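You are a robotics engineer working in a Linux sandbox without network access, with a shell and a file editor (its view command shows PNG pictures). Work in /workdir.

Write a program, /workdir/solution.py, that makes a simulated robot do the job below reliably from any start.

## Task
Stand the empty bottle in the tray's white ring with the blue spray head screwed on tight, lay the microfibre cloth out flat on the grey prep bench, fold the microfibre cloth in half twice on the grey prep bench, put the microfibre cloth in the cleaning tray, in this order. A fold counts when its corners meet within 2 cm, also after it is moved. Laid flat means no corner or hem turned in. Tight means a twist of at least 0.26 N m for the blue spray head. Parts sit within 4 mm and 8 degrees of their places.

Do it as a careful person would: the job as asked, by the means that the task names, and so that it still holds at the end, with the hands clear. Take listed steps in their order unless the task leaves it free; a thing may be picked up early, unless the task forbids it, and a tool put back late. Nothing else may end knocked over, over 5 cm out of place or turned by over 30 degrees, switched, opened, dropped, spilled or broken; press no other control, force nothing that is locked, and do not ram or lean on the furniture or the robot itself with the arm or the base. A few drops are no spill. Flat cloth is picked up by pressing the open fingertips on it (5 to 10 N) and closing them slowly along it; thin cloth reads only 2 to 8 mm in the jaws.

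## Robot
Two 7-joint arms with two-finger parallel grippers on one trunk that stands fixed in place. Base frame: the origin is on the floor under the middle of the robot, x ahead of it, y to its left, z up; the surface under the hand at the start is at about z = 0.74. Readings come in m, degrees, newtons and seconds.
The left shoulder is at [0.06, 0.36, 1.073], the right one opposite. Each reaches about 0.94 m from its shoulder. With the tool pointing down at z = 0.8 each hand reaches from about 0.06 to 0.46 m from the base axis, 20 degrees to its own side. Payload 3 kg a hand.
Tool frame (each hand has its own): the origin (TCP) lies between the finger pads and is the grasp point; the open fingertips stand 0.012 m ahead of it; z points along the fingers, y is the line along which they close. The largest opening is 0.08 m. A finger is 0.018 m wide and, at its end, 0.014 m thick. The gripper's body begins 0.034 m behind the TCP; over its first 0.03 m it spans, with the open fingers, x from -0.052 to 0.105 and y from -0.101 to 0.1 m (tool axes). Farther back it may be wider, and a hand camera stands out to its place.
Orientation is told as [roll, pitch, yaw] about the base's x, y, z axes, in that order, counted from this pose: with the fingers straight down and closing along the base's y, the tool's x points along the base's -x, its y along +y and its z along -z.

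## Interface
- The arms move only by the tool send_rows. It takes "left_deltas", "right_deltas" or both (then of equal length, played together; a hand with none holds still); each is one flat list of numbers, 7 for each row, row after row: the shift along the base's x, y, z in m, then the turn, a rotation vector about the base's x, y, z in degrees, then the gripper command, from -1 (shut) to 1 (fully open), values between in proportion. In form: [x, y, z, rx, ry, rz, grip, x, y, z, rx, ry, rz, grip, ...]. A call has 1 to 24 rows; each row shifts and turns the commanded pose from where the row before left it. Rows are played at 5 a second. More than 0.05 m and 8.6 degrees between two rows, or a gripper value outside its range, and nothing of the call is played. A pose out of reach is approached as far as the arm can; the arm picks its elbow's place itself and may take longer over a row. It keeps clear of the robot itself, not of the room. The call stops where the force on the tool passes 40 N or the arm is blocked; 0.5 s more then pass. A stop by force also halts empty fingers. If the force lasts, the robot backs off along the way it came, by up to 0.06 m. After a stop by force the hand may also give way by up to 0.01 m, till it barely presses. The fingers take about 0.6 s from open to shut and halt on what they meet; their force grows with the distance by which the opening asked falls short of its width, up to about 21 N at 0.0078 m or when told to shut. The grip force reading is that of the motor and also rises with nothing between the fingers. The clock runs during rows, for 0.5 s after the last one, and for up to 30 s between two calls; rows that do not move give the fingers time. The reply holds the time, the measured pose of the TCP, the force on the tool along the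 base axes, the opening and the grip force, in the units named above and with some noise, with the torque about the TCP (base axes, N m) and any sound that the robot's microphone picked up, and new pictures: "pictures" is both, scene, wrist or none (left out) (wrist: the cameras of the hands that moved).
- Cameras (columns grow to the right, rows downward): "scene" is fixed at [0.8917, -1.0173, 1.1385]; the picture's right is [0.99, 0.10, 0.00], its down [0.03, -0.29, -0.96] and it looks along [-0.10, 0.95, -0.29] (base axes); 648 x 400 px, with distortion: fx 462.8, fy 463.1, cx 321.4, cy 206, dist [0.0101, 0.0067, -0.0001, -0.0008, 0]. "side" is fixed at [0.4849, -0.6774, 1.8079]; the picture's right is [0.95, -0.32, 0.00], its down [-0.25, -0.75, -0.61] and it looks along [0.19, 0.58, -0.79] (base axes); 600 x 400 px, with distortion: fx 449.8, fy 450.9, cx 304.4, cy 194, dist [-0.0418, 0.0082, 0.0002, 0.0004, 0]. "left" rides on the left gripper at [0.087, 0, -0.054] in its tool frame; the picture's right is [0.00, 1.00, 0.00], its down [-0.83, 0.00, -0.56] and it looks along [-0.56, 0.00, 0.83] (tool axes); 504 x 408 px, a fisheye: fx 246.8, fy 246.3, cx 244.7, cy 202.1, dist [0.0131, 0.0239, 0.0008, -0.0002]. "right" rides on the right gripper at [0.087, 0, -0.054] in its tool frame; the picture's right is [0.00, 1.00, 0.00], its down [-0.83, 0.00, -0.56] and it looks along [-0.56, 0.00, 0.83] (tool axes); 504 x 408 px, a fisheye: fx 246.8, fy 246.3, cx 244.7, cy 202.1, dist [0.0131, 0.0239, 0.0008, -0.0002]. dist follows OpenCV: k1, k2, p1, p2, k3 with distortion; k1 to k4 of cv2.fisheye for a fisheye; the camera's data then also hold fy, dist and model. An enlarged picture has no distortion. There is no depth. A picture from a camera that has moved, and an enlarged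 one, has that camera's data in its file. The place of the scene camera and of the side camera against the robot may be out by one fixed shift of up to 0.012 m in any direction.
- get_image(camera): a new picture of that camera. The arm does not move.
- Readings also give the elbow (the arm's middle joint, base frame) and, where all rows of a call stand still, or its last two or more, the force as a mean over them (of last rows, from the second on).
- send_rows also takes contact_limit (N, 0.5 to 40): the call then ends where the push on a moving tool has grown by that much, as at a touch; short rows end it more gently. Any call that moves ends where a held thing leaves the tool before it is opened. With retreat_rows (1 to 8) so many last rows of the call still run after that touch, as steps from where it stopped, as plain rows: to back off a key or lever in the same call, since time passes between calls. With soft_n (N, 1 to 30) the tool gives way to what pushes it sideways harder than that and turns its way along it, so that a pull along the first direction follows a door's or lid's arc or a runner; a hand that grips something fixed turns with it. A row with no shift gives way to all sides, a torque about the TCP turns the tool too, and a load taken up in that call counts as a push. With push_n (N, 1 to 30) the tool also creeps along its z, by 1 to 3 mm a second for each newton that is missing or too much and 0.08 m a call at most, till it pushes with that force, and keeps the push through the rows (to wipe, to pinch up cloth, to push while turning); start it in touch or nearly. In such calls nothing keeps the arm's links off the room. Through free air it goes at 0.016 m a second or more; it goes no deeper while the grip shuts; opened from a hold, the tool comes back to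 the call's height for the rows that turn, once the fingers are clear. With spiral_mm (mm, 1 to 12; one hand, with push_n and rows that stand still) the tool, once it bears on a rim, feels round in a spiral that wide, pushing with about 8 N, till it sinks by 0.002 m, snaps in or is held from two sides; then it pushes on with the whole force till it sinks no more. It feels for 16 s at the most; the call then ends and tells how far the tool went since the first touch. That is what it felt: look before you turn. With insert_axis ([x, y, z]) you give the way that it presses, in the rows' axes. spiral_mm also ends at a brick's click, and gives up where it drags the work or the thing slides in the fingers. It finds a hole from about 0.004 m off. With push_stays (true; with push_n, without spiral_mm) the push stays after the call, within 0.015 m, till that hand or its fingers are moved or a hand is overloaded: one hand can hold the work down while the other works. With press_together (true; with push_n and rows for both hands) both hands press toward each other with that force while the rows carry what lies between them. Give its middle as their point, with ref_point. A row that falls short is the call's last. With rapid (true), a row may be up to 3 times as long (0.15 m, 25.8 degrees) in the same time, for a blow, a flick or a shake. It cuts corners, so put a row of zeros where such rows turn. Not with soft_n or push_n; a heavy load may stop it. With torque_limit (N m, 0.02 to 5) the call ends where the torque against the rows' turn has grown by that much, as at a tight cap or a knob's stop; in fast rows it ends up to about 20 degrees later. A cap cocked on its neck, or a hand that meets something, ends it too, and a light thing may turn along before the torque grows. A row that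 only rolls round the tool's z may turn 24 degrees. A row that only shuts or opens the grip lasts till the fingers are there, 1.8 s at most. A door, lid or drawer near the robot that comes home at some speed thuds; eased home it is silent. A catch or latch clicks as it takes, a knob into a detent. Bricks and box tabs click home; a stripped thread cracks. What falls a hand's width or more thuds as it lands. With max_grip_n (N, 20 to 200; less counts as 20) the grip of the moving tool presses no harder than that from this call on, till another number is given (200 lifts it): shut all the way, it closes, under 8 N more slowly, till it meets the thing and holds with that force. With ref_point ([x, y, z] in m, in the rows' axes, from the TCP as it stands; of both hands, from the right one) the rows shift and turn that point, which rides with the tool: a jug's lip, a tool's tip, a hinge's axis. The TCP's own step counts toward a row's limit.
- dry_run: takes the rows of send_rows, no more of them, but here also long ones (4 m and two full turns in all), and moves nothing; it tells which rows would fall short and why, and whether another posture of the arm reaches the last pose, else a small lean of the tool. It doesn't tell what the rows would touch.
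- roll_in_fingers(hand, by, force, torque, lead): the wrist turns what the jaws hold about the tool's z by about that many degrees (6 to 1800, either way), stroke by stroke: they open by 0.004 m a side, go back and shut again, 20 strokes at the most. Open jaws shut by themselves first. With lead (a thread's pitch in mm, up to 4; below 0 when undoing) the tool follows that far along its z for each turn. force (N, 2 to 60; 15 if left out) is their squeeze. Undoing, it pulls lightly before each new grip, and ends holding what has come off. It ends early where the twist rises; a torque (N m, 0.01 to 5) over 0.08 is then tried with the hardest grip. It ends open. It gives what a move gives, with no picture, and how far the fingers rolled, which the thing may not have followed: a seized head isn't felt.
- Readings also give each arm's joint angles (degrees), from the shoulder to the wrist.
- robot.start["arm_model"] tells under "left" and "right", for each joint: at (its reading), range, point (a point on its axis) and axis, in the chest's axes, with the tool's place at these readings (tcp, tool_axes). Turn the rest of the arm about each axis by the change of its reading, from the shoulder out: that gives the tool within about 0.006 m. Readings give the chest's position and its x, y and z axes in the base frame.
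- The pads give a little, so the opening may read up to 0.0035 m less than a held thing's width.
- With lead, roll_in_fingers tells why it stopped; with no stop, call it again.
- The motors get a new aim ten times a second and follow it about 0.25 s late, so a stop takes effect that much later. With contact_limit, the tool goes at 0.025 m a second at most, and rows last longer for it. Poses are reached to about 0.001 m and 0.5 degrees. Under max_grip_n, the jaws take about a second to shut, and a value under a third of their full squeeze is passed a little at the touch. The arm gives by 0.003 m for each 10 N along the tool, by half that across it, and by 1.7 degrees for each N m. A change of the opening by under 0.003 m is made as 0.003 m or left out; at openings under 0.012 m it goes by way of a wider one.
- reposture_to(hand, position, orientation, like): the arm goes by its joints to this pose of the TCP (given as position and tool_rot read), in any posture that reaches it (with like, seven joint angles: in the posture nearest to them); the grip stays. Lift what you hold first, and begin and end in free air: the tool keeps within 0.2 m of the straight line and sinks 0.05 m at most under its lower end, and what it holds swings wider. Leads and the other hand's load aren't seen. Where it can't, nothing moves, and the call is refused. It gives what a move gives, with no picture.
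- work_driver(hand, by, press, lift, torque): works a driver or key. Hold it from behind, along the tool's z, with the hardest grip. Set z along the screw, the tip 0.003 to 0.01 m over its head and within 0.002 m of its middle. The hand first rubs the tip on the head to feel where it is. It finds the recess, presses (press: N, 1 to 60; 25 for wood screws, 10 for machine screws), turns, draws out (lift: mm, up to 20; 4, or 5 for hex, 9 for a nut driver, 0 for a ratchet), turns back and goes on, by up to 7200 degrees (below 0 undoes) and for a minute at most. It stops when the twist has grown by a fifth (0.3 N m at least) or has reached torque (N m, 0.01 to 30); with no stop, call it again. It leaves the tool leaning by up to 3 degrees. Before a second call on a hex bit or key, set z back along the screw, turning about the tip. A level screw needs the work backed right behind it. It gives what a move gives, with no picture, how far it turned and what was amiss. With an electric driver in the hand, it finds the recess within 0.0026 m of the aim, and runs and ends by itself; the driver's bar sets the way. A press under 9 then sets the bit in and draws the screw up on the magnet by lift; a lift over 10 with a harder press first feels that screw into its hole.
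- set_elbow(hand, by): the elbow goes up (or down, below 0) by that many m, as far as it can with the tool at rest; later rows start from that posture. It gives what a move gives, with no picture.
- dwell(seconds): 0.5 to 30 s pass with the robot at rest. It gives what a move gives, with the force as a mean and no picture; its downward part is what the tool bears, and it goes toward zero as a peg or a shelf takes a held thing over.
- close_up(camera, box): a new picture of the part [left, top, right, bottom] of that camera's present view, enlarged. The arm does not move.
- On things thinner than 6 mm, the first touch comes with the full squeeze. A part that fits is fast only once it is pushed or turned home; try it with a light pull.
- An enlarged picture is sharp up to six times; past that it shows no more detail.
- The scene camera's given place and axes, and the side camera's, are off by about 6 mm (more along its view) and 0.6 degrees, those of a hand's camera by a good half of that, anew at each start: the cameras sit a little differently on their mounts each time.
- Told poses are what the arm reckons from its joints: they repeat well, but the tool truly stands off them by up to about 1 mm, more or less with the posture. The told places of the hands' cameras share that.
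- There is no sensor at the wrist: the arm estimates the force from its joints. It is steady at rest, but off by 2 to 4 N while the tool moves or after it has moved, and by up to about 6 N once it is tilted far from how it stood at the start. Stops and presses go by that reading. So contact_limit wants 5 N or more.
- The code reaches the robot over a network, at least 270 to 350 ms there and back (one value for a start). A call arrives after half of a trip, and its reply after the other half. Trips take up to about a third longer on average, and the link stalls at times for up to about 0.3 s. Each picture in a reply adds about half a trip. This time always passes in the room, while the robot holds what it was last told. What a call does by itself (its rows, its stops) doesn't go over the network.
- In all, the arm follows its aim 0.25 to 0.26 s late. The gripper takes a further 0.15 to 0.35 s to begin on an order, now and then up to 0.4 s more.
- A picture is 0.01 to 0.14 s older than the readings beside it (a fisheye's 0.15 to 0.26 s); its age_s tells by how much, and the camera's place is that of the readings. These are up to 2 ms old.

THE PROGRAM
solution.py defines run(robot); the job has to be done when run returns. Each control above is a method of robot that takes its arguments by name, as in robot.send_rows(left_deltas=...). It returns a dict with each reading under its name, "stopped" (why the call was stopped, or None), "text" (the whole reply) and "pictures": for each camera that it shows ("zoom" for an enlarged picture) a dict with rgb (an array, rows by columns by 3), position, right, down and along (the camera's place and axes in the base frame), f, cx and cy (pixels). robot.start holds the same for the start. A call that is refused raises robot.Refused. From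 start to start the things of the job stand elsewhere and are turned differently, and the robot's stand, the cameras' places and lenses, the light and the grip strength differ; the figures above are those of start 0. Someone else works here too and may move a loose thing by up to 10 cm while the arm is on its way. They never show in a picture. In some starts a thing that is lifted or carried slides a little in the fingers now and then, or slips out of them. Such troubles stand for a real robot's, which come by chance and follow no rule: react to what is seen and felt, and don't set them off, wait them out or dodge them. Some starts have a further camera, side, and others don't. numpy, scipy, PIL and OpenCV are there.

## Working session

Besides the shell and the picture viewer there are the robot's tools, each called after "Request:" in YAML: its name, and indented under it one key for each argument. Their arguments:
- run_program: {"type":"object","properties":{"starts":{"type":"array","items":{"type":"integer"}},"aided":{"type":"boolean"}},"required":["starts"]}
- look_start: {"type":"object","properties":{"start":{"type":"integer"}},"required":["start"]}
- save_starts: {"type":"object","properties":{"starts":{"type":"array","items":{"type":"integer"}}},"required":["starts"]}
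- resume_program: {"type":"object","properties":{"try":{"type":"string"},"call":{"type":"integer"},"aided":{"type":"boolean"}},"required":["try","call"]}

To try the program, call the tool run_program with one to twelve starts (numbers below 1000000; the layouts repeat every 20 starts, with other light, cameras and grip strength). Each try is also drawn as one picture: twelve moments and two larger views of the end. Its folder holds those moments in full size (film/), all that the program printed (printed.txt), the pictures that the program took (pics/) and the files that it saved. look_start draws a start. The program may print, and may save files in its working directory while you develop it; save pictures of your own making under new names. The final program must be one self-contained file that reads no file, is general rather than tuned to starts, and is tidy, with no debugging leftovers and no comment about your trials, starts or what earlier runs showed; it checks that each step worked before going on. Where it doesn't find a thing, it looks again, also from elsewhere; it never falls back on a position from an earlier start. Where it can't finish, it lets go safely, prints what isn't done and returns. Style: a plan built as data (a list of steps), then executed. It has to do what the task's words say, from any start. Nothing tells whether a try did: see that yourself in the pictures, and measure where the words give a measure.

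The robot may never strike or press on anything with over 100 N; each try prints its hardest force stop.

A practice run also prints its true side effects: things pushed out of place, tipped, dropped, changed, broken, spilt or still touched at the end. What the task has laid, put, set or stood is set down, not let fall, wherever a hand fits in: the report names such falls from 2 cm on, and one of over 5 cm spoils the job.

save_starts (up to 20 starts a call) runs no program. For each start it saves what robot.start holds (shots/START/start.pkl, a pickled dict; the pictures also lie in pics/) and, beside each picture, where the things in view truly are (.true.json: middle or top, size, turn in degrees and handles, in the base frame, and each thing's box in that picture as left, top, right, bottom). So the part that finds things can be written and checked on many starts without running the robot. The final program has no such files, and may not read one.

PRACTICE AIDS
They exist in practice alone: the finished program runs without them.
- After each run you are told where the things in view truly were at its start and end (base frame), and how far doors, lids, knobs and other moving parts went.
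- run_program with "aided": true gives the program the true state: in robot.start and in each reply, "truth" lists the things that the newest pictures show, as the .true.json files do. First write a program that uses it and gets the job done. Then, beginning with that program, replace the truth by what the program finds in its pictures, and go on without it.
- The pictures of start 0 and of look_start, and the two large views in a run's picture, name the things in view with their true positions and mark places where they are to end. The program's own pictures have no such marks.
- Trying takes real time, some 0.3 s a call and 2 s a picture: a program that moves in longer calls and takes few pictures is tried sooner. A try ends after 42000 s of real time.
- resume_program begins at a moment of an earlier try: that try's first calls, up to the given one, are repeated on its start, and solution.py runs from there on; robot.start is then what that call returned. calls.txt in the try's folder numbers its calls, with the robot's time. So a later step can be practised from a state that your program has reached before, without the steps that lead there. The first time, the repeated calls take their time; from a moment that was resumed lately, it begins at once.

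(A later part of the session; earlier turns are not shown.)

```bash
cd /workdir && cat src/d_bottle.py
```

```text
# ---------------------------------------------------------------- looking round

# Pairs of places from which the left and the right hand look over the bench, with their pitch and yaw.
OUTLOOKS = [(([0.42, 0.36, 1.15], 13, 0), ([0.48, -0.10, 1.15], 6, 0)),
            (([0.55, 0.22, 1.15], 6, -20), ([0.42, -0.28, 1.15], 13, 15)),
            (([0.52, 0.50, 1.13], 6, 0), ([0.56, 0.02, 1.12], 0, 20)),
            (([0.60, 0.34, 1.12], 10, -80), ([0.62, -0.24, 1.12], 0, 10))]


class Job:
    """The robot and what it has found out so far."""

    def __init__(self, robot):
        self.body = Body(robot)
        self.edge = self.tray = self.ring = None
        self.head = self.bottle = self.stand = None
        self.cloth = None
        self.carried = {}


def parked(job, hand):
    """Where a hand waits out of the other's way."""
    if hand == 'right':
        return To(np.array([0.43, -0.36, 1.08]), pointing_down(30), OPEN)
    return To(np.array([0.43, job.tray.middle[1] + 0.1 if job.tray else 0.48, 1.08]), pointing_down(-30), OPEN)


def travel_alone(job, **goals):
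    """As `Body.travel`, while a hand that has no goal and carries nothing makes room."""
    for hand in HANDS:
        job.body.raise_elbow(hand)
    job.body.travel(**{hand: goals.get(hand) or parked(job, hand) for hand in HANDS if hand in goals or hand not in job.carried})


def search(job, what, find):
    """Looks over the bench from one pair of places after another until `find` makes something of the pictures."""
    pictures = []
    for outlook in OUTLOOKS:
        job.body.travel(**{hand: To(np.array(place), tool_frame(0, pitch, yaw), OPEN)
                           for hand, (place, pitch, yaw) in zip(HANDS, outlook)})
        pictures = [job.body.picture(camera) for camera in job.body.cameras] + [p for p in pictures if p.fisheye]
        found = find(pictures)
        if all(item is not None for item in found):
            return found
    raise Trouble(f'{what} cannot be found')


def bench_edge_among(pictures):
    found = [edge for picture in pictures if picture.fisheye and (edge := bench_edge_in(picture))]
    return np.median(found) if found else None


def tray_among(pictures):
    return max(filter(None, (tray_in(picture) for picture in pictures if picture.fisheye)), key=lambda tray: tray.score, default=None)


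def see_tray(job):
    """Looks down on the tray, and on the bottle if that stands in it. Returns the picture."""
    for _ in range(3):
        near = job.tray.middle
        travel_alone(job, left=overlooking('left', near - [0.02, 0.03], 0.4, -80))
        picture = job.body.picture('left')
        job.tray = tray_in(picture) or search(job, 'the tray', lambda pictures: [tray_among(pictures)])[0]
        if distance(job.tray.middle, near) < 0.04:
            break
    else:
        raise Trouble('the tray does not stay in its place')
    if bottle := job.body.posts.get('bottle'):
        heads = [place[:2] for place, _ in heads_in(picture, bottle.top - 0.013) if distance(place[:2], job.tray.middle) < 0.17]
        if not heads:
            raise Trouble('the bottle does not stand in the tray')
        job.body.posts['bottle'] = bottle._replace(place=heads[0])
    return picture


def sight(job, hand, what, find, colour, near):
    """Finds a coloured thing near its last place with a hand's camera, and takes its outline from a close-up."""
    wide = job.body.picture(hand)
    found = [(distance(place[:2], near[:2]), place, outline) for place, outline in find(wide)]
    gap, place, outline = min(found, key=lambda item: item[0], default=(1.0, None, None))
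    close = job.body.picture(hand, wide.box_round(outline)) if gap < 0.14 else None
    outlines = blobs(colour(close.rgb), 2000, 11) if close else []
    if not outlines:
        raise Trouble(f'{what} is not where it was')
    return place, Sighting(close, outlines[0])


def sight_head(job, hand, near):
    return sight(job, hand, 'the spray head', lambda picture: heads_in(picture, near[2]), blue, near)


def see_head(job, hand, guess, height_doubt):
    """The pose of the head from one close-up, its lean being that of the guess."""
    place, sighting = sight_head(job, hand, guess)
    pose, left_over = fit_head([sighting], [*place[:2], *guess[2:5]], height_doubt, 0)
    if left_over > 0.003:
        raise Trouble('the spray head does not stand upright')
    return pose


def see_bottle(job, near, foot=BENCH, height_doubt=0.0005, colour=pale_yellow):
    """The place of the upright bottle's foot, from its label as the left hand sees it."""
    middle = foot + (LABEL_LOW + LABEL_HIGH) / 2
    place, sighting = sight(job, 'left', 'the bottle', lambda picture: labels_in(picture, middle, colour), colour, near)
    pose, left_over = fit_pose([sighting], label_misfit, [*place[:2], foot, 0, 0, 0], [0.02, 0.02, height_doubt, 0, 0, 0])
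    if left_over > 0.003:
        raise Trouble('the bottle does not stand upright')
    return pose[:3]


def sight_ring(job, near, within):
    wide = job.body.picture('left')
    middle = ring_in(wide, near, within)
    if middle is None:
        raise Trouble('the ring is not where it was')
    close = job.body.picture('left', wide.box_round(wide.pixels(circle(0.031, RING_TOP) + at(middle, 0))))
    return middle, Sighting(close, ring_rim(close, middle))


def fit_ring(sightings, middle, mount=None):
    pose, left_over = fit_pose(sightings, ring_misfit, [*middle, RING_TOP, 0, 0, 0], [0.02, 0.02, 0.0005, 0, 0, 0], mount)
    if left_over > 0.001:
        raise Trouble('the pictures of the ring disagree')
    return pose[:2]


def find_tray(job):
    """Views of the ring from three sides give both its place and the true seat of the left camera."""
    body = job.body
    job.edge, job.tray = search(job, 'the tray', lambda pictures: (bench_edge_among(pictures), tray_among(pictures)))
    middle = ring_in(see_tray(job), job.tray.middle, 0.2)
    if middle is None:
        raise Trouble('the ring is not to be seen')
    sightings = []
    for turn, z in ((-110, 1.02), (0, 0.87), (110, 0.95)):
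        body.travel(left=To(at(middle, z), pointing_down(middle_yaw('left', middle) + turn)))
        middle, sighting = sight_ring(job, middle, 0.14)
        sightings.append(sighting)
    job.ring = fit_ring(sightings, middle, body.mounts['left'])


def find_parts(job):
    """Views of the head from three sides give both its pose and the true seat of the right camera."""
    body = job.body
    head, bottle = search(job, 'the bottle or its head', lambda pictures: (
        agreed_place(pictures, lambda picture: heads_in(picture, HEAD_IN_STAND)), agreed_place(pictures, labels_in)))
    job.bottle = bottle[:2]
    on_bottle = distance(head[:2], job.bottle) < 0.04
    head, sightings = at(head, HEAD_ON_NECK if on_bottle else HEAD_IN_STAND), []
    for turn, z in ((-100, 1.04), (100, 0.98), (0, 1.0)):
        travel_alone(job, right=leaning('right', at(head, z), middle_yaw('right', head) + turn))
        place, sighting = sight_head(job, 'right', head)
        head = at(place, head[2])
        sightings.append(sighting)
    if job.head is None:
        job.head, left_over = fit_head(sightings, [*head, 0, 0], 0.001, 0, body.mounts['right'])
    else:
        job.head, left_over = fit_head(sightings, [*head, 0, 0], 0.008, 3)
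    if left_over > 0.001:
        raise Trouble('the pictures of the spray head disagree')
    if not on_bottle:
        note_stand(job)


def note_stand(job):
    job.stand = (job.head[:3] - 0.1 * pose_frame(job.head)[:, 2])[:2]
    job.body.posts['stand'] = Post(job.stand, STAND_RADIUS, STAND_TOP)


# ---------------------------------------------------------------- the bottle

SIDE_GRIP = frame_from(np.array([0.0, -1.0, -0.05]), UP)
SIDE_GRIP_HEIGHT = BENCH + 0.075
BOTTLE_WIDTHS, HEAD_WIDTHS = (0.040, 0.050), (0.016, 0.023)
TUBE_CLEAR = HEAD_ON_NECK + TUBE_LENGTH - 0.02
TIGHT, TIGHT_ENOUGH = 0.5, 0.36


def grip(job, hand, what, widths):
    job.body.move(**{hand: [To(opening=SHUT)]})
    job.carried[hand] = what
    check_grip(job, hand, widths)


def check_grip(job, hand, widths):
    if not widths[0] < job.body.width(hand) < widths[1]:
        raise Trouble(f'the {hand} hand has no proper hold of the {job.carried[hand]}')


def hold_bottle(job):
    """The left hand takes the bottle from the side and keeps it on the bench, within the right hand's reach."""
    body = job.body
    body.travel(left=To(at(job.bottle + [0, 0.2], CRUISE), pointing_down(-30), OPEN))
    body.move(left=[To(at(job.bottle + [0, 0.2], 0.93), SIDE_GRIP), wait(1)])
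    job.bottle = see_bottle(job, job.bottle)[:2]
    gap = 0.11
    for _ in range(6):
        place = at(job.bottle + [0, gap], SIDE_GRIP_HEIGHT)
        back = max(place[1], body.aim('left')[0][1])
        body.move(left=[To([place[0], back, body.aim('left')[0][2]]), To(place), wait(1)], step=0.03)
        before, job.bottle = job.bottle, see_bottle(job, job.bottle)[:2]
        stayed = distance(before, job.bottle) < 0.008
        if stayed and gap < 0.1:
            break
        gap = 0.06 if stayed else 0.11
    else:
        raise Trouble('the bottle does not stay in its place')
    body.move(left=[To(at(job.bottle + [0, 0.002], SIDE_GRIP_HEIGHT)), wait(1)], step=0.015)
    grip(job, 'left', 'bottle', BOTTLE_WIDTHS)
    offset = job.bottle - SHOULDER['right']
    if np.linalg.norm(offset) > 0.745:
        shift = np.array([np.sqrt(max(0.73 ** 2 - offset[1] ** 2, 0.4 ** 2)) - offset[0], 0, 0])
        here = body.aim('left')[0]
        body.move(left=[To(here + 0.008 * UP, rows=2), To(here + shift + 0.008 * UP), To(here + shift, rows=3), wait(1)],
                  step=0.02)
        check_grip(job, 'left', BOTTLE_WIDTHS)
        job.bottle = job.bottle + shift[:2]


def take_head(job, hand):
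    """Grips the standing head from above by its flat sides, after a last look from close by."""
    body = job.body

    def grasp(rise, yaw):
        lean = turned([*job.head[3:5], 0])
        return To(job.head[:3] + rise * lean[:, 2], lean @ pointing_down(nearest_turn(job.head[5], yaw, 180)))

    for _ in range(4):
        body.travel(**{hand: grasp(0.05, middle_yaw(hand, job.head))._replace(opening=OPEN)})
        before, job.head = job.head, see_head(job, hand, job.head, 0.003)
        if distance(before[:2], job.head[:2]) < 0.004 and abs(nearest_turn(before[5] - job.head[5], 0)) < 8:
            break
    else:
        raise Trouble('the spray head does not stay in its place')
    body.move(step=0.014, **{hand: [grasp(0.04, body.yaw(hand))._replace(opening=0.05), grasp(0, body.yaw(hand)), wait(1)]})
    grip(job, hand, 'spray head', HEAD_WIDTHS)


def head_in_hand(job, own_axes):
    """The pose of the held head as the right hand's camera shows it, counted from the tool in these axes."""
    body = job.body
    check_grip(job, 'right', HEAD_WIDTHS)
    place, frame = body.place('right'), body.frame('right') @ own_axes
    wide = body.picture('right').counted_from(place, frame)
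    close = body.picture('right', wide.box_round(wide.pixels(HEAD_HULL))).counted_from(place, frame)
    outlines = blobs(blue(close.rgb), 2000, 11)
    if not outlines:
        raise Trouble('the spray head is not in the hand')
    sighting = Sighting(close, np.concatenate([outlines[0], head_front(close)]))
    return fit_pose([sighting], head_misfit, np.zeros(6), [0.004, 0.001, 0.004, 0, 5, 1])[0]


def lower_to_touch(job, hand, place, force):
    """Goes slowly to a place; tells whether something was met on the way."""
    stop = job.body.move(**{hand: To(place)}, step=0.005, contact_limit=force, may_stop=True)
    if stop and 'force' not in stop:
        raise Trouble(stop)
    return bool(stop)


def set_head_on_neck(job):
    """Draws the head out of its stand and feeds its dip tube into the neck, allowing for a slide in the fingers."""
    body = job.body
    if distance(job.head[:2], job.bottle) < 0.04:
        take_head(job, 'right')
        return
    take_head(job, 'right')
    note_stand(job)
    own_axes, frame = np.round(body.frame('right').T @ pose_frame(job.head)), pointing_down(body.yaw('right'))
    as_gripped = head_in_hand(job, own_axes)
    body.move(right=[To(at(job.stand, job.head[2] + 0.02), frame, step=0.01), To(at(job.stand, TUBE_CLEAR)),
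                     To(at(job.bottle, TUBE_CLEAR)), wait(1)], step=0.03)
    slide = head_in_hand(job, own_axes) - as_gripped
    if np.linalg.norm(slide[:3]) < 0.0025 and abs(slide[4]) < 3.5:
        slide = np.zeros(6)
    for lean in slide[4] + np.array([0, 2.5, -2.5, 5, -5]):
        righting = turned(frame @ own_axes @ [0, -lean, 0])
        offset = -righting @ frame @ own_axes @ (slide[:3] * [1, 0, 1])
        body.move(right=[To(at(body.place('right'), TUBE_CLEAR + offset[2])),
                         To(at(job.bottle, TUBE_CLEAR) + offset, righting @ frame), wait(1)], step=0.03)
        lower_to_touch(job, 'right', at(job.bottle, HEAD_ON_NECK - 0.012) + offset, 7)
        check_grip(job, 'right', HEAD_WIDTHS)
        if body.place('right')[2] - offset[2] < HEAD_ON_NECK + 0.025:
            break
    else:
        raise Trouble('the dip tube does not go into the neck')
    job.head[:5] = *job.bottle, body.place('right')[2] - offset[2], 0, 0
    if lean or offset.any() or job.head[2] > HEAD_ON_NECK + 0.011:
        body.move(right=[To(opening=0.05, rows=5), To(body.place('right') + 0.05 * UP)], step=0.015)
        take_head(job, 'right')


def twist(job):
    """The torque between the head and the bottle, as both arms feel it."""
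    return (job.body.readings['right_torque'][2] - job.body.readings['left_torque'][2]) / 2


def turn_head(job, by, **options):
    frame = job.body.aim('right')[1]
    return job.body.move(right=[To(frame=turned([0, 0, by * part]) @ frame) for part in (0.5, 1)], turn=15, **options)


def cinch(job, idle_twist):
    """Turns on in small steps until the twist is well over what is asked, or a grip gives. Returns the greatest."""
    width, greatest = job.body.width('right'), 0.0
    for _ in range(8):
        job.body.move(right=[To(frame=turned([0, 0, -4]) @ job.body.aim('right')[1])])
        greatest = max(greatest, twist(job) - idle_twist)
        if greatest > TIGHT or job.body.width('right') > width + 0.0008:
            break
    return greatest


def grip_half_a_turn_back(job):
    body = job.body
    place = at(job.bottle, np.clip(body.place('right')[2], HEAD_SCREWED, HEAD_ON_NECK))
    body.move(right=[To(opening=0.045, rows=4), To(place + 0.04 * UP, rows=2), wait(2),
                     To(frame=pointing_down(body.yaw('right') + 180)), wait(3), To(place, rows=4), wait(2)], turn=20)
    grip(job, 'right', 'spray head', HEAD_WIDTHS)


def screw_head_tight(job):
    body = job.body
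    last_yaw, idle_twists = middle_yaw('right', job.bottle) - 90, []
    for _ in range(9):
        check_grip(job, 'left', BOTTLE_WIDTHS)
        check_grip(job, 'right', HEAD_WIDTHS)
        if body.yaw('right') < last_yaw + 20:
            grip_half_a_turn_back(job)
        stop = turn_head(job, last_yaw - body.yaw('right'), push_n=4, torque_limit=0.3, may_stop=True)
        if not stop:
            idle_twists.append(twist(job))
        elif 'torque' not in stop:
            raise Trouble(stop)
        elif body.place('right')[2] > HEAD_SCREWED + 0.0045:
            turn_head(job, 40, push_n=4, may_stop=True)
        elif cinch(job, np.mean(idle_twists or [0.0])) > TIGHT_ENOUGH:
            break
    else:
        raise Trouble('the spray head does not come tight')
    yaw = body.yaw('right')
    job.head = np.array([*job.bottle, HEAD_SCREWED, 0, 0, yaw])
    body.move(right=[To(frame=pointing_down(yaw + 3)), To(opening=OPEN, rows=5), To(job.head[:3] + 0.07 * UP)], step=0.03)
    del job.carried['right']
    release_bottle(job)


def release_bottle(job):
    """Once the right hand has made room, the left one opens, backs away and turns to point down again."""
    body = job.body
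    body.travel(right=parked(job, 'right'))
    place = body.place('left')
    job.carried.pop('left', None)
    body.move(left=[To(opening=OPEN, rows=6), To(place + [0, 0.04, 0], step=0.015), To(place + [0, 0.11, 0]),
                    To(at(place + [0, 0.15, 0], CRUISE)), To(frame=pointing_down(-45))])


def stand_in_ring(job):
    """The left hand carries the bottle by its head, sights the ring once more and feels the foot into it."""
    body = job.body
    near, job.head = job.head, None
    if near is None:
        near, = search(job, 'the bottle', lambda pictures: [agreed_place(pictures, lambda one: heads_in(one, HEAD_SCREWED))])
    body.travel(left=To(at(near, CRUISE), pointing_down(-30), OPEN))
    job.head = see_head(job, 'left', [*near[:2], HEAD_SCREWED, 0, 0], 0.003)
    take_head(job, 'left')
    start, job.head = body.place('left'), None
    tall, rise = HEAD_SCREWED - BENCH, TRAY_RIM + 0.012 - BENCH
    body.move(left=[To(start + rise * UP, step=0.01), To(at(job.ring + [0, -0.08], start[2] + rise), pointing_down(0)),
                    wait(2)], step=0.03)
    check_grip(job, 'left', HEAD_WIDTHS)
    middle, sighting = sight_ring(job, job.ring, 0.14)
    job.ring = fit_ring([sighting], middle)
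    foot = see_bottle(job, body.place('left'), body.place('left')[2] - tall, 0.005, yellow)
    righting = np.degrees(np.cross(unit(body.place('left') - foot - LABEL_LOW * UP), UP))
    frame = turned(righting * (np.linalg.norm(righting) > 1.5)) @ body.aim('left')[1]
    tall = body.place('left')[2] - foot[2]
    level, seated = TRAY_RIM + 0.012 + tall, BENCH + 0.004 + tall
    for nudge in [(0, 0)] + [size * way for size in (0.004, 0.008) for way in DIRECTIONS[::9]]:
        body.move(left=[To(at(body.place('left'), level)), To(at(job.ring + nudge, level), frame), wait(1)], step=0.02)
        lower_to_touch(job, 'left', at(job.ring + nudge, seated - 0.012), 6)
        check_grip(job, 'left', HEAD_WIDTHS)
        if body.place('left')[2] < seated + 0.01:
            break
    else:
        raise Trouble('the bottle does not go into the ring')
    body.move(left=[To(opening=0.05, rows=5), To(at(body.place('left'), CRUISE), opening=OPEN), wait(1)], step=0.015)
    del job.carried['left']
    job.head = see_head(job, 'left', [*job.ring, HEAD_SCREWED + 0.004, 0, 0], 0.003)
    if distance(job.head[:2], job.ring) > 0.008 or job.head[2] > HEAD_SCREWED + 0.012:
        raise Trouble('the bottle does not stand in the ring')
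    body.posts['bottle'] = Post(job.ring, 0.04, job.head[2] + 0.013)
    see_tray(job)
```

```bash
cd /workdir && cat src/e_cloth.py
```

```text
# ---------------------------------------------------------------- handling cloth

# How a piece of cloth is pinched: how far inside its edge, how wide the fingers start, the height of the tool,
# the push in newtons, and the tilt that lets the outer finger down to the bench beside the edge.
Pinch = namedtuple('Pinch', 'inset opening height push tilt')
# Where it is pinched: a tip of its outline, the offset from there along the edge, and the way out over that edge.
Hold = namedtuple('Hold', 'tip offset outward')
TIP_PINCH = Pinch(0.013, 0.044, 0.757, 6, 3)
DEEP_PINCH = Pinch(0.034, 0.05, 0.757, 7, 0)
EDGE_PINCH = Pinch(0.012, 0.046, 0.759, 8, 5)
SPINE_PINCH = Pinch(0.015, 0.06, 0.762, 8, 5)
LOOK_HEIGHT = 0.87
CORNER_INSET = 0.012
FOLD_AT, FOLD_SHORT = 0.028, 0.004
REFOLD_AT, REFOLD_SHORT, REFOLD_SHIFT = 0.07, 0.014, 0.005
STOW_HEIGHT = 0.82


def see_cloth(job, near, height=0.36):
    """Looks down on the cloth until the whole of it is in view."""
    for attempt in range(4):
        hand = 'left' if near[1] > -0.06 else 'right'
        yaw = -90 if hand == 'left' else 90
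        travel_alone(job, **{hand: overlooking(hand, near, height, yaw if attempt % 2 == 0 else yaw / 4)})
        job.cloth = cloth_in(job.body.picture(hand), near, 0.32)
        if job.cloth and job.cloth.whole:
            return job.cloth
        near, height = (job.cloth or find_cloth(job)).middle, 0.42
    raise Trouble('the cloth cannot be seen as a whole')


def find_cloth(job):
    def largest(pictures):
        found = [cloth_in(picture, np.array([0.55, 0.1]), np.array([0.4, 0.62])) for picture in pictures if picture.fisheye]
        return [max(filter(None, found), key=lambda cloth: cloth.spread, default=None)]

    return search(job, 'the cloth', largest)[0]


def pinch_pose(job, hand, hold, pinch):
    """The pose in which a hand can pinch there, its fingers closing across the edge; None if there is none."""
    outward = hold.outward
    place = at(hold.tip + hold.offset + outward * (0.012 * np.sin(np.radians(pinch.tilt)) - pinch.inset), pinch.height)
    handy = yaw_closing_along(hand, place, outward)
    excess, way = beyond_reach(hand, place + WRIST_BEHIND_TOOL * (UP + at(outward, 0) * np.sin(np.radians(pinch.tilt))))
    sideways = leftward(outward) * np.sign(leftward(outward) @ way or 1)
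    lean = np.degrees(excess / WRIST_BEHIND_TOOL / max(0.3, sideways @ way)) if excess > 0 else 0
    if lean > 18 or excess < -0.04 or place[0] < job.edge + 0.01:
        return None
    place[2] += 0.025 * np.sin(np.radians(pinch.tilt)) + 0.008 * np.sin(np.radians(lean))
    for yaw in (handy, handy - 180, handy + 180):
        frame = turned(at(-leftward(sideways) * lean + leftward(outward) * pinch.tilt, 0)) @ pointing_down(yaw)
        if abs(yaw - middle_yaw(hand, place)) < 150 and job.body.clearance(place, frame) > 0.015:
            return To(place, frame)
    return None


def pinch_poses(job, holds, pinch):
    poses = {hand: pinch_pose(job, hand, hold, pinch) for hand, hold in holds.items()}
    if not all(poses.values()):
        raise Trouble('the cloth lies where a hand cannot take it')
    return poses


def can_pinch(job, holds, pinch):
    return all(pinch_pose(job, hand, hold, pinch) for hand, hold in holds.items())


def close_on_cloth(job, holds, pinch):
    """Presses the open fingertips on the cloth and shuts them slowly."""
    body = job.body
    body.move(step=0.03, **{hand: [To(pose.place + 0.07 * UP, pose.frame, pinch.opening), To(pose.place + 0.012 * UP), wait(1),
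                                   To(pose.place, rows=3), wait(1)] for hand, pose in pinch_poses(job, holds, pinch).items()})
    sink = 0.002 * UP * (pinch.tilt > 3)
    job.carried.update(dict.fromkeys(holds, 'cloth'))
    if body.move(push_n=pinch.push, may_stop=True,
                 **{hand: [wait(2), To(body.aim(hand)[0] - sink, opening=SHUT, rows=5, ramp=True), wait(2)] for hand in holds}):
        body.move(**{hand: To(opening=SHUT, rows=4) for hand in holds})


def pinch_cloth(job, holds, pinch):
    """Pinches the cloth with one hand or both, after a look from close by. A hand that misses takes more cloth next time.

    Returns the holds as they were found to be.
    """
    body, holds, missing = job.body, dict(holds), list(holds)
    wider = pinch._replace(inset=pinch.inset + 0.005, opening=pinch.opening + 0.006, tilt=5)
    for attempt, pinch in enumerate((pinch, wider, DEEP_PINCH._replace(height=pinch.height))):
        poses = pinch_poses(job, {hand: holds[hand] for hand in missing}, pinch)
        travel_alone(job, **{hand: To(at(pose.place, LOOK_HEIGHT), pose.frame, OPEN) for hand, pose in poses.items()})
        for hand in missing:
            holds[hand] = holds[hand]._replace(tip=see_tip(job, hand, holds[hand].tip, 0.04 if attempt else 0.022))
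        close_on_cloth(job, {hand: holds[hand] for hand in missing}, pinch)
        missing = [hand for hand in missing if body.width(hand) < 0.001]
        if not missing:
            return holds
        body.move(**{hand: To(body.place(hand) + 0.02 * UP) for hand in missing})
    raise Trouble('the cloth does not come between the fingers')


def see_tip(job, hand, near, within):
    part = cloth_in(job.body.picture(hand), near, within + 0.05)
    tip = part and part.tip_near(near, within)
    if not tip:
        raise Trouble('the cloth is not where it was')
    return tip.place


def check_cloth_held(job):
    for hand in job.carried:
        if job.body.width(hand) < 0.001:
            raise Trouble(f'the {hand} hand has no hold of the cloth')


def release_cloth(job, hands, opening=0.03):
    job.body.move(**{hand: [To(opening=opening, rows=4), To(job.body.aim(hand)[0] + 0.03 * UP),
                            To(job.body.aim(hand)[0] + 0.11 * UP)] for hand in hands})
    for hand in hands:
        job.carried.pop(hand, None)


def abreast(x, y, z, span, yaws=(-90, 90), **details):
    """Waypoints for both hands side by side, a span apart."""
    return [leaning(hand, np.array([x, y + side * span / 2, z]), yaw, **details)
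            for hand, side, yaw in zip(HANDS, (1, -1), yaws)]


def move_both(job, pairs, step):
    job.body.move(left=[pair[0] for pair in pairs], right=[pair[1] for pair in pairs], step=step)
    check_cloth_held(job)


def tray_side(job):
    """The y at which the tray begins."""
    return job.tray.middle[1] - TRAY_HALF @ np.abs(job.tray.along[::-1])


def laying_place(job):
    """The middle of the near hem of the cloth laid out between the stand and the tray."""
    y = min(job.stand[1] + 0.275, tray_side(job) - 0.165)
    return np.array([max(job.edge + 0.025, 0.37), y])


# ---------------------------------------------------------------- laying the cloth flat

def is_flat(cloth):
    return (cloth.depth > CLOTH_LENGTH - 0.011 and cloth.breadth > CLOTH_WIDTH - 0.008 and cloth.spread > 0.95
            and np.linalg.norm(cloth.corners - cloth.box, axis=1).max() < 0.012)


def corner_holds(cloth, far, inset):
    """How both hands take the near or the far hem of the spread cloth, this far from its corners."""
    corners = cloth.corners[2:] if far else cloth.corners[:2]
    across = unit(corners[0] - corners[1])
    outward = leftward(across) * (-1 if far else 1)
    return {hand: Hold(corner, -side * across * inset, outward) for hand, corner, side in zip(HANDS, corners, (1, -1))}


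def best_hem(job, cloth):
    """The holds on the short hem whose corners lie most open, if the cloth is spread well enough to have one."""
    if cloth.spread < 0.6 or cloth.depth < cloth.breadth or abs(bearing(cloth.away)) > 40:
        return None
    choices = []
    for far in (False, True):
        holds = corner_holds(cloth, far, CORNER_INSET)
        tips = [cloth.tip_near(hold.tip, 0.01) for hold in holds.values()]
        span = distance(holds['left'].tip, holds['right'].tip)
        if all(tips) and 0.2 < span < 0.275 and can_pinch(job, holds, TIP_PINCH):
            flaw = sum(max(abs(tip.angle - 92) - 12, 0) for tip in tips) + 1000 * max(CLOTH_WIDTH - 0.008 - span, 0)
            choices.append((flaw + 5 * far, far, holds))
    return min(choices)[2] if choices else None


def lay_down(job, span):
    """Lets the cloth hang from two corners of a short hem and draws it out over the bench."""
    x, y = laying_place(job)
    far = x + CLOTH_LENGTH - 0.023
    slack = min(distance(job.body.place('left'), job.body.place('right')), span)
    move_both(job, [abreast(x - 0.05, y, 1.11, slack), [wait(1)] * 2], step=0.05)
    if job.body.move(contact_limit=8, may_stop=True, **dict(zip(HANDS, abreast(x - 0.05, y, 1.11, span)))):
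        span = slack
    move_both(job, [abreast(x - 0.05, y, 1.085, span), abreast(x - 0.01, y, 1.045, span, step=0.03),
                    abreast(far - 0.07, y, 0.81, span), abreast(far, y, 0.768, span, step=0.03)], step=0.04)
    release_cloth(job, HANDS, 0.025)
    return see_cloth(job, np.array([x + CLOTH_LENGTH / 2, y]))


def lay_by_hem(job, holds):
    body = job.body
    pinch_cloth(job, holds, TIP_PINCH)
    span = min(distance(body.place('left'), body.place('right')) - 0.004, CLOTH_WIDTH - 0.036)
    x, y = laying_place(job)
    middle = (body.place('left') + body.place('right')) / 2
    inward = np.sign(x + CLOTH_LENGTH / 2 - middle[0])
    move_both(job, [[To(body.place(hand) + [0.02 * inward, 0, 0.05], rows=2) for hand in HANDS],
                    abreast(middle[0] + 0.08 * inward, (middle[1] + y) / 2, 1.0, span)], step=0.05)
    return lay_down(job, span)


def tip_hold(job, hand, tips):
    """How a hand takes the first of these tips that it can get at: along its middle line, or as near to that as there is room."""
    for tip in tips:
        for turn in (0, 20, -20, 40, -40):
            outward = heading(bearing(tip.outward) + turn)
            holds = {hand: Hold(tip.place, (outward - tip.outward) * TIP_PINCH.inset, outward)}
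            if can_pinch(job, holds, TIP_PINCH):
                return holds
    return None


def take_tip(job, hand, tips):
    holds = tip_hold(job, hand, tips)
    if not holds:
        raise Trouble('no corner of the cloth can be taken')
    pinch_cloth(job, holds, TIP_PINCH)


def fetch_cloth(job, tips):
    """The left hand brings the cloth to where the right one can take it."""
    take_tip(job, 'left', tips)
    here, (x, y), yaw = job.body.place('left'), laying_place(job), job.body.yaw('left')
    path = [at(here, 0.85), ((here[0] + x) / 2, (here[1] + y) / 2, 1.05), (x + 0.06, y, 1.05), (x + 0.06, y - 0.15, 0.78)]
    job.body.move(left=[leaning('left', np.array(place), yaw) for place in path], step=0.04)
    release_cloth(job, ['left'])
    return see_cloth(job, np.array([x + 0.06, y - 0.03]))


def trail_from_right_hand(job):
    """Hangs the cloth from the right hand and trails it out, which shows the corner farthest from the one held."""
    body = job.body
    x, y = min(max(job.edge + 0.13, 0.38), job.stand[0] - 0.11), job.stand[1] - 0.26
    here = body.place('right')
    yaw = nearest_turn(0, body.yaw('right'), 180)
    path = [(here[0], here[1], 0.81), (x, (2 * here[1] + y + 0.58) / 3, 1.03), (x, y + 0.58, 1.19)]
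    travel_alone(job)
    body.move(right=[leaning('right', np.array(place), yaw) for place in path] + [wait(3)], step=0.05)
    path = [(x, y + 0.57, 1.165), (x, y + 0.47, 1.115), (x, y + 0.14, 0.82), (x, y, 0.775)]
    body.move(right=[leaning('right', np.array(place), yaw) for place in path], step=0.04)
    check_cloth_held(job)
    spot = np.array([x + 0.03, y + 0.3])
    travel_alone(job, left=overlooking('left', spot, 0.36, -20))
    job.cloth = cloth_in(body.picture('left'), spot, 0.3)
    if not job.cloth:
        raise Trouble('the cloth is not to be seen')
    held = body.place('right')[:2]
    return sorted((tip for tip in job.cloth.tips if distance(tip.place, held) > 0.15), key=lambda tip: -distance(tip.place, held))


def find_diagonal(job, tips):
    """Takes one tip after another in the right hand until the opposite corner shows, and takes that in the left."""
    for attempt in range(9):
        if tips:
            take_tip(job, 'right', tips)
        tips = trail_from_right_hand(job)
        reach = distance(tips[0].place, job.body.place('right')[:2]) if tips else 0
        if reach > 0.36 and tip_hold(job, 'left', tips[:1]):
            return take_tip(job, 'left', tips[:1])
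        if tip_hold(job, 'right', tips) and (tips[0].angle < 85 or reach < 0.3 or attempt % 2):
            release_cloth(job, ['right'])
            tips = tips[attempt % 3 // 2:] + tips
        else:
            tips = []
    raise Trouble('the cloth does not hang open')


def lay_doubled(job):
    """Lays the cloth down doubled on the diagonal between the hands, its other two corners pointing away from the robot."""
    body = job.body
    yaws = [nearest_turn(0, body.yaw(hand), 180) for hand in HANDS]
    start = (body.place('left') + body.place('right')) / 2
    x, y = min(max(job.edge + 0.04, 0.34), job.stand[0] - 0.21), min(job.stand[1] + 0.19, tray_side(job) - 0.235)
    move_both(job, [abreast(start[0], start[1], 0.82, 0.36, yaws), abreast(start[0], (start[1] + y) / 2, 1.0, 0.38, yaws),
                    abreast(x + 0.21, y, 0.99, 0.38, yaws), [wait(2)] * 2], step=0.05)
    move_both(job, [abreast(x + dx, y, z, 0.38, yaws) for dx, z in ((0.2, 0.95), (0.09, 0.83), (0, 0.77))], step=0.035)


def take_short_hem(job):
    """Of the doubled cloth, takes a free corner that sticks out well, and with it its neighbour along the short hem."""
    body = job.body
    left_end, right_end = body.place('left')[:2], body.place('right')[:2]
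    release_cloth(job, ['left'])
    spot = (left_end + right_end) / 2 + [0.12, -0.02]
    travel_alone(job, left=overlooking('left', spot, 0.36, -45))
    job.cloth = cloth_in(body.picture('left'), spot, 0.3)
    peaks = [tip for tip in (job.cloth.tips if job.cloth else []) if tip.wide_angle < 112 and tip.place[0] > spot[0] - 0.02]
    by_right, by_left = ([tip for tip in peaks if 0.17 < distance(tip.place, end) < 0.255] for end in (right_end, left_end))
    if by_right:
        take_tip(job, 'left', by_right)
    elif by_left:
        outward = unit(left_end - (spot + by_left[0].place) / 2)
        pinch_cloth(job, {'left': Hold(left_end + 0.018 * outward, np.zeros(2), outward)}, TIP_PINCH)
        release_cloth(job, ['right'])
        take_tip(job, 'right', by_left)
    else:
        raise Trouble('no corner of the doubled cloth lies free')


def open_out(job, cloth):
    """From a heap to a short hem in both hands, by way of a diagonal, and from there flat on the bench."""
    body = job.body
    tips = sorted(cloth.tips, key=lambda tip: distance(tip.place, laying_place(job)) + tip.angle / 1500)
    if not tip_hold(job, 'right', tips):
        return fetch_cloth(job, tips)
    find_diagonal(job, tips)
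    lay_doubled(job)
    take_short_hem(job)
    x, y = laying_place(job)
    inward = at(unit(body.place('right') - body.place('left')), 0) * 0.02
    span = min(distance(body.place('left'), body.place('right')), 0.2)
    move_both(job, [[To(body.place('left') + inward + 0.06 * UP), To(body.place('right') - inward + 0.05 * UP)],
                    abreast(x + 0.03, y - 0.06, 1.0, max(span, 0.19))], step=0.05)
    return lay_down(job, CLOTH_WIDTH - 0.026)


def lay_flat(job):
    cloth = see_cloth(job, (job.cloth or find_cloth(job)).middle)
    lays_by_hem = 0
    for _ in range(8):
        near_hem = cloth.corners[:2].mean(0)
        if is_flat(cloth) and distance(near_hem, laying_place(job)) < 0.06 and abs(bearing(cloth.away)) < 12:
            return
        holds = best_hem(job, cloth) if lays_by_hem < 4 else None
        cloth, lays_by_hem = (lay_by_hem(job, holds), lays_by_hem + 1) if holds else (open_out(job, cloth), 0)
    raise Trouble('the cloth does not come to lie flat')


# ---------------------------------------------------------------- folding and stowing

def arc(hand, start, end, yaw, rise, stations):
    """Waypoints along the way from start to end, given as (share of the way, share of the rise, extra height)."""
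    return [leaning(hand, at(start + (end - start) * way, 0.757 + share * rise + extra), yaw)
            for way, share, extra in stations]


def is_folded(cloth, depth, breadth):
    return abs(cloth.depth - depth) < 0.03 and abs(cloth.breadth - breadth) < 0.03


def fold_once(job):
    """Both hands carry the near hem over to the far one, whose corners are sighted again from the top of the arc."""
    body, cloth = job.body, job.cloth
    pinch_cloth(job, corner_holds(cloth, False, FOLD_AT), DEEP_PINCH)
    starts = {hand: body.place(hand)[:2] for hand in HANDS}
    yaws = {hand: body.yaw(hand) for hand in HANDS}
    far = dict(zip(HANDS, cloth.corners[2:]))
    rise = 0.108
    body.move(step=0.035, **{hand: arc(hand, starts[hand], starts[hand] + cloth.away * (CLOTH_LENGTH - 0.06), yaws[hand], rise,
                                       ((0.08, 0, 0.035), (0.3, 0.8, 0), (0.5, 1, 0))) + [wait(1)] for hand in HANDS})
    check_cloth_held(job)
    far = {hand: see_tip(job, hand, far[hand] - 0.015 * cloth.away, 0.035) for hand in HANDS}
    middle, across = (far['left'] + far['right']) / 2, unit(far['left'] - far['right'])
    away = -leftward(across)
    half_span = (starts['left'] - starts['right']) @ across / 2 + 0.001
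    paths = {}
    for hand, side in zip(HANDS, (1, -1)):
        overhang = CLOTH_LENGTH - (far[hand] - starts[hand]) @ away
        end = middle - away * (overhang + FOLD_SHORT) + across * side * half_span
        paths[hand] = arc(hand, starts[hand], end, nearest_turn(bearing(across), yaws[hand], 180), rise,
                          ((0.7, 0.8, 0), (0.92, 0, 0.035), (1, 0, 0.01))) + [wait(1)]
    body.move(step=0.035, **paths)
    check_cloth_held(job)
    release_cloth(job, HANDS, 0.025)
    if not is_folded(see_cloth(job, middle - away * CLOTH_LENGTH / 4, 0.3), CLOTH_LENGTH / 2, CLOTH_WIDTH):
        raise Trouble('the corners of the first fold do not meet')


def carry_left_end_over(job):
    body, cloth = job.body, job.cloth
    across = unit(cloth.corners[2] - cloth.corners[3])
    away = -leftward(across)
    holds = pinch_cloth(job, {'left': Hold(cloth.corners[2], -away * REFOLD_AT, across)}, EDGE_PINCH)
    start, yaw = body.place('left')[:2], body.yaw('left')
    breadth = (holds['left'].tip - cloth.corners[3]) @ across
    rise = 0.102
    body.move(left=arc('left', start, start - across * (CLOTH_WIDTH - 0.05), yaw, rise,
                       ((0.08, 0, 0.032), (0.3, 0.85, 0), (0.5, 1, 0))) + [wait(1)], step=0.03)
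    check_cloth_held(job)
    corner = see_tip(job, 'left', cloth.corners[3] + 0.008 * across, 0.03)
    overhang = breadth - (start - corner) @ across
    end = corner - away * (REFOLD_AT - REFOLD_SHIFT) + across * (overhang + REFOLD_SHORT)
    body.move(left=arc('left', start, end, yaw, rise, ((0.7, 0.85, 0), (0.92, 0, 0.042), (1, 0, 0.018))) + [wait(1)], step=0.03)
    check_cloth_held(job)
    release_cloth(job, ['left'], 0.045)
    return see_cloth(job, corner - away * CLOTH_LENGTH / 4 + across * CLOTH_WIDTH / 4, 0.28)


def pat_corners(job, floor):
    """Presses the four corners of the folded cloth down on each other with the fingertips."""
    cloth, z = job.cloth, floor + 0.0235
    above = leaning('left', at(cloth.box[3] + 0.025 * cloth.across - 0.032 * cloth.away, z + 0.05),
                    nearest_turn(bearing(cloth.across), -90, 180), opening=0.012)
    travel_alone(job, left=above)
    job.body.move(left=[To(at(above.place, z + 0.015)), To(at(above.place, z), rows=3), wait(2), above], may_stop=True)


def fold_again(job):
    """The left hand carries the left end over to the right one, and after it a layer that has stayed behind."""
    cloth = carry_left_end_over(job)
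    if is_folded(cloth, CLOTH_LENGTH / 2, CLOTH_WIDTH):
        cloth = carry_left_end_over(job)
    if not is_folded(cloth, CLOTH_LENGTH / 2, CLOTH_WIDTH / 2):
        raise Trouble('the corners of the second fold do not meet')
    pat_corners(job, BENCH)


def lies_in_tray(job):
    along = job.tray.along
    offsets = (job.cloth.outline - job.tray.middle) @ np.stack([along, leftward(along)], 1)
    return (np.abs(offsets) < TRAY_HALF - 0.004).all()


def draw_into_tray(job):
    """The left hand draws the folded cloth by its spine over the bench and the rim, and lays it beside the bottle."""
    body, cloth = job.body, job.cloth
    along, across = job.tray.along, leftward(job.tray.along)
    spine_middle = (cloth.box[0] + cloth.box[2]) / 2
    by_rim = (spine_middle - job.tray.middle) @ across > -TRAY_HALF[1] - 0.01
    pinch_cloth(job, {'left': Hold(cloth.corners[0], spine_middle - cloth.corners[0], cloth.across)},
                SPINE_PINCH._replace(height=SPINE_PINCH.height + 0.015 * by_rim))
    start = body.place('left')[:2]
    end = job.tray.middle - along * 0.028 + across * 0.058
    yaw = nearest_turn(bearing(along), body.yaw('left'), 180)
    path = [(start + 0.01 * cloth.across, body.place('left')[2] + 0.015), (end - across * 0.225, 0.79),
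            (end - across * 0.19, STOW_HEIGHT), (end - across * 0.045, STOW_HEIGHT), (end, 0.772)]
    if by_rim:
        del path[1:3]
    body.move(left=[leaning('left', at(place, z), yaw) for place, z in path] + [wait(1)], step=0.03)
    check_cloth_held(job)
    release_cloth(job, ['left'], 0.04)


def stow_cloth(job):
    near = job.cloth.middle
    see_tray(job)
    for _ in range(3):
        draw_into_tray(job)
        job.cloth = cloth_in(see_tray(job), job.tray.middle, 0.3) or see_cloth(job, near)
        if not is_folded(job.cloth, CLOTH_LENGTH / 2 + 0.01, CLOTH_WIDTH / 2 + 0.01):
            raise Trouble('the cloth has come undone')
        if lies_in_tray(job):
            return pat_corners(job, BENCH + 0.004)
    raise Trouble('the cloth does not come to lie within the tray')
```

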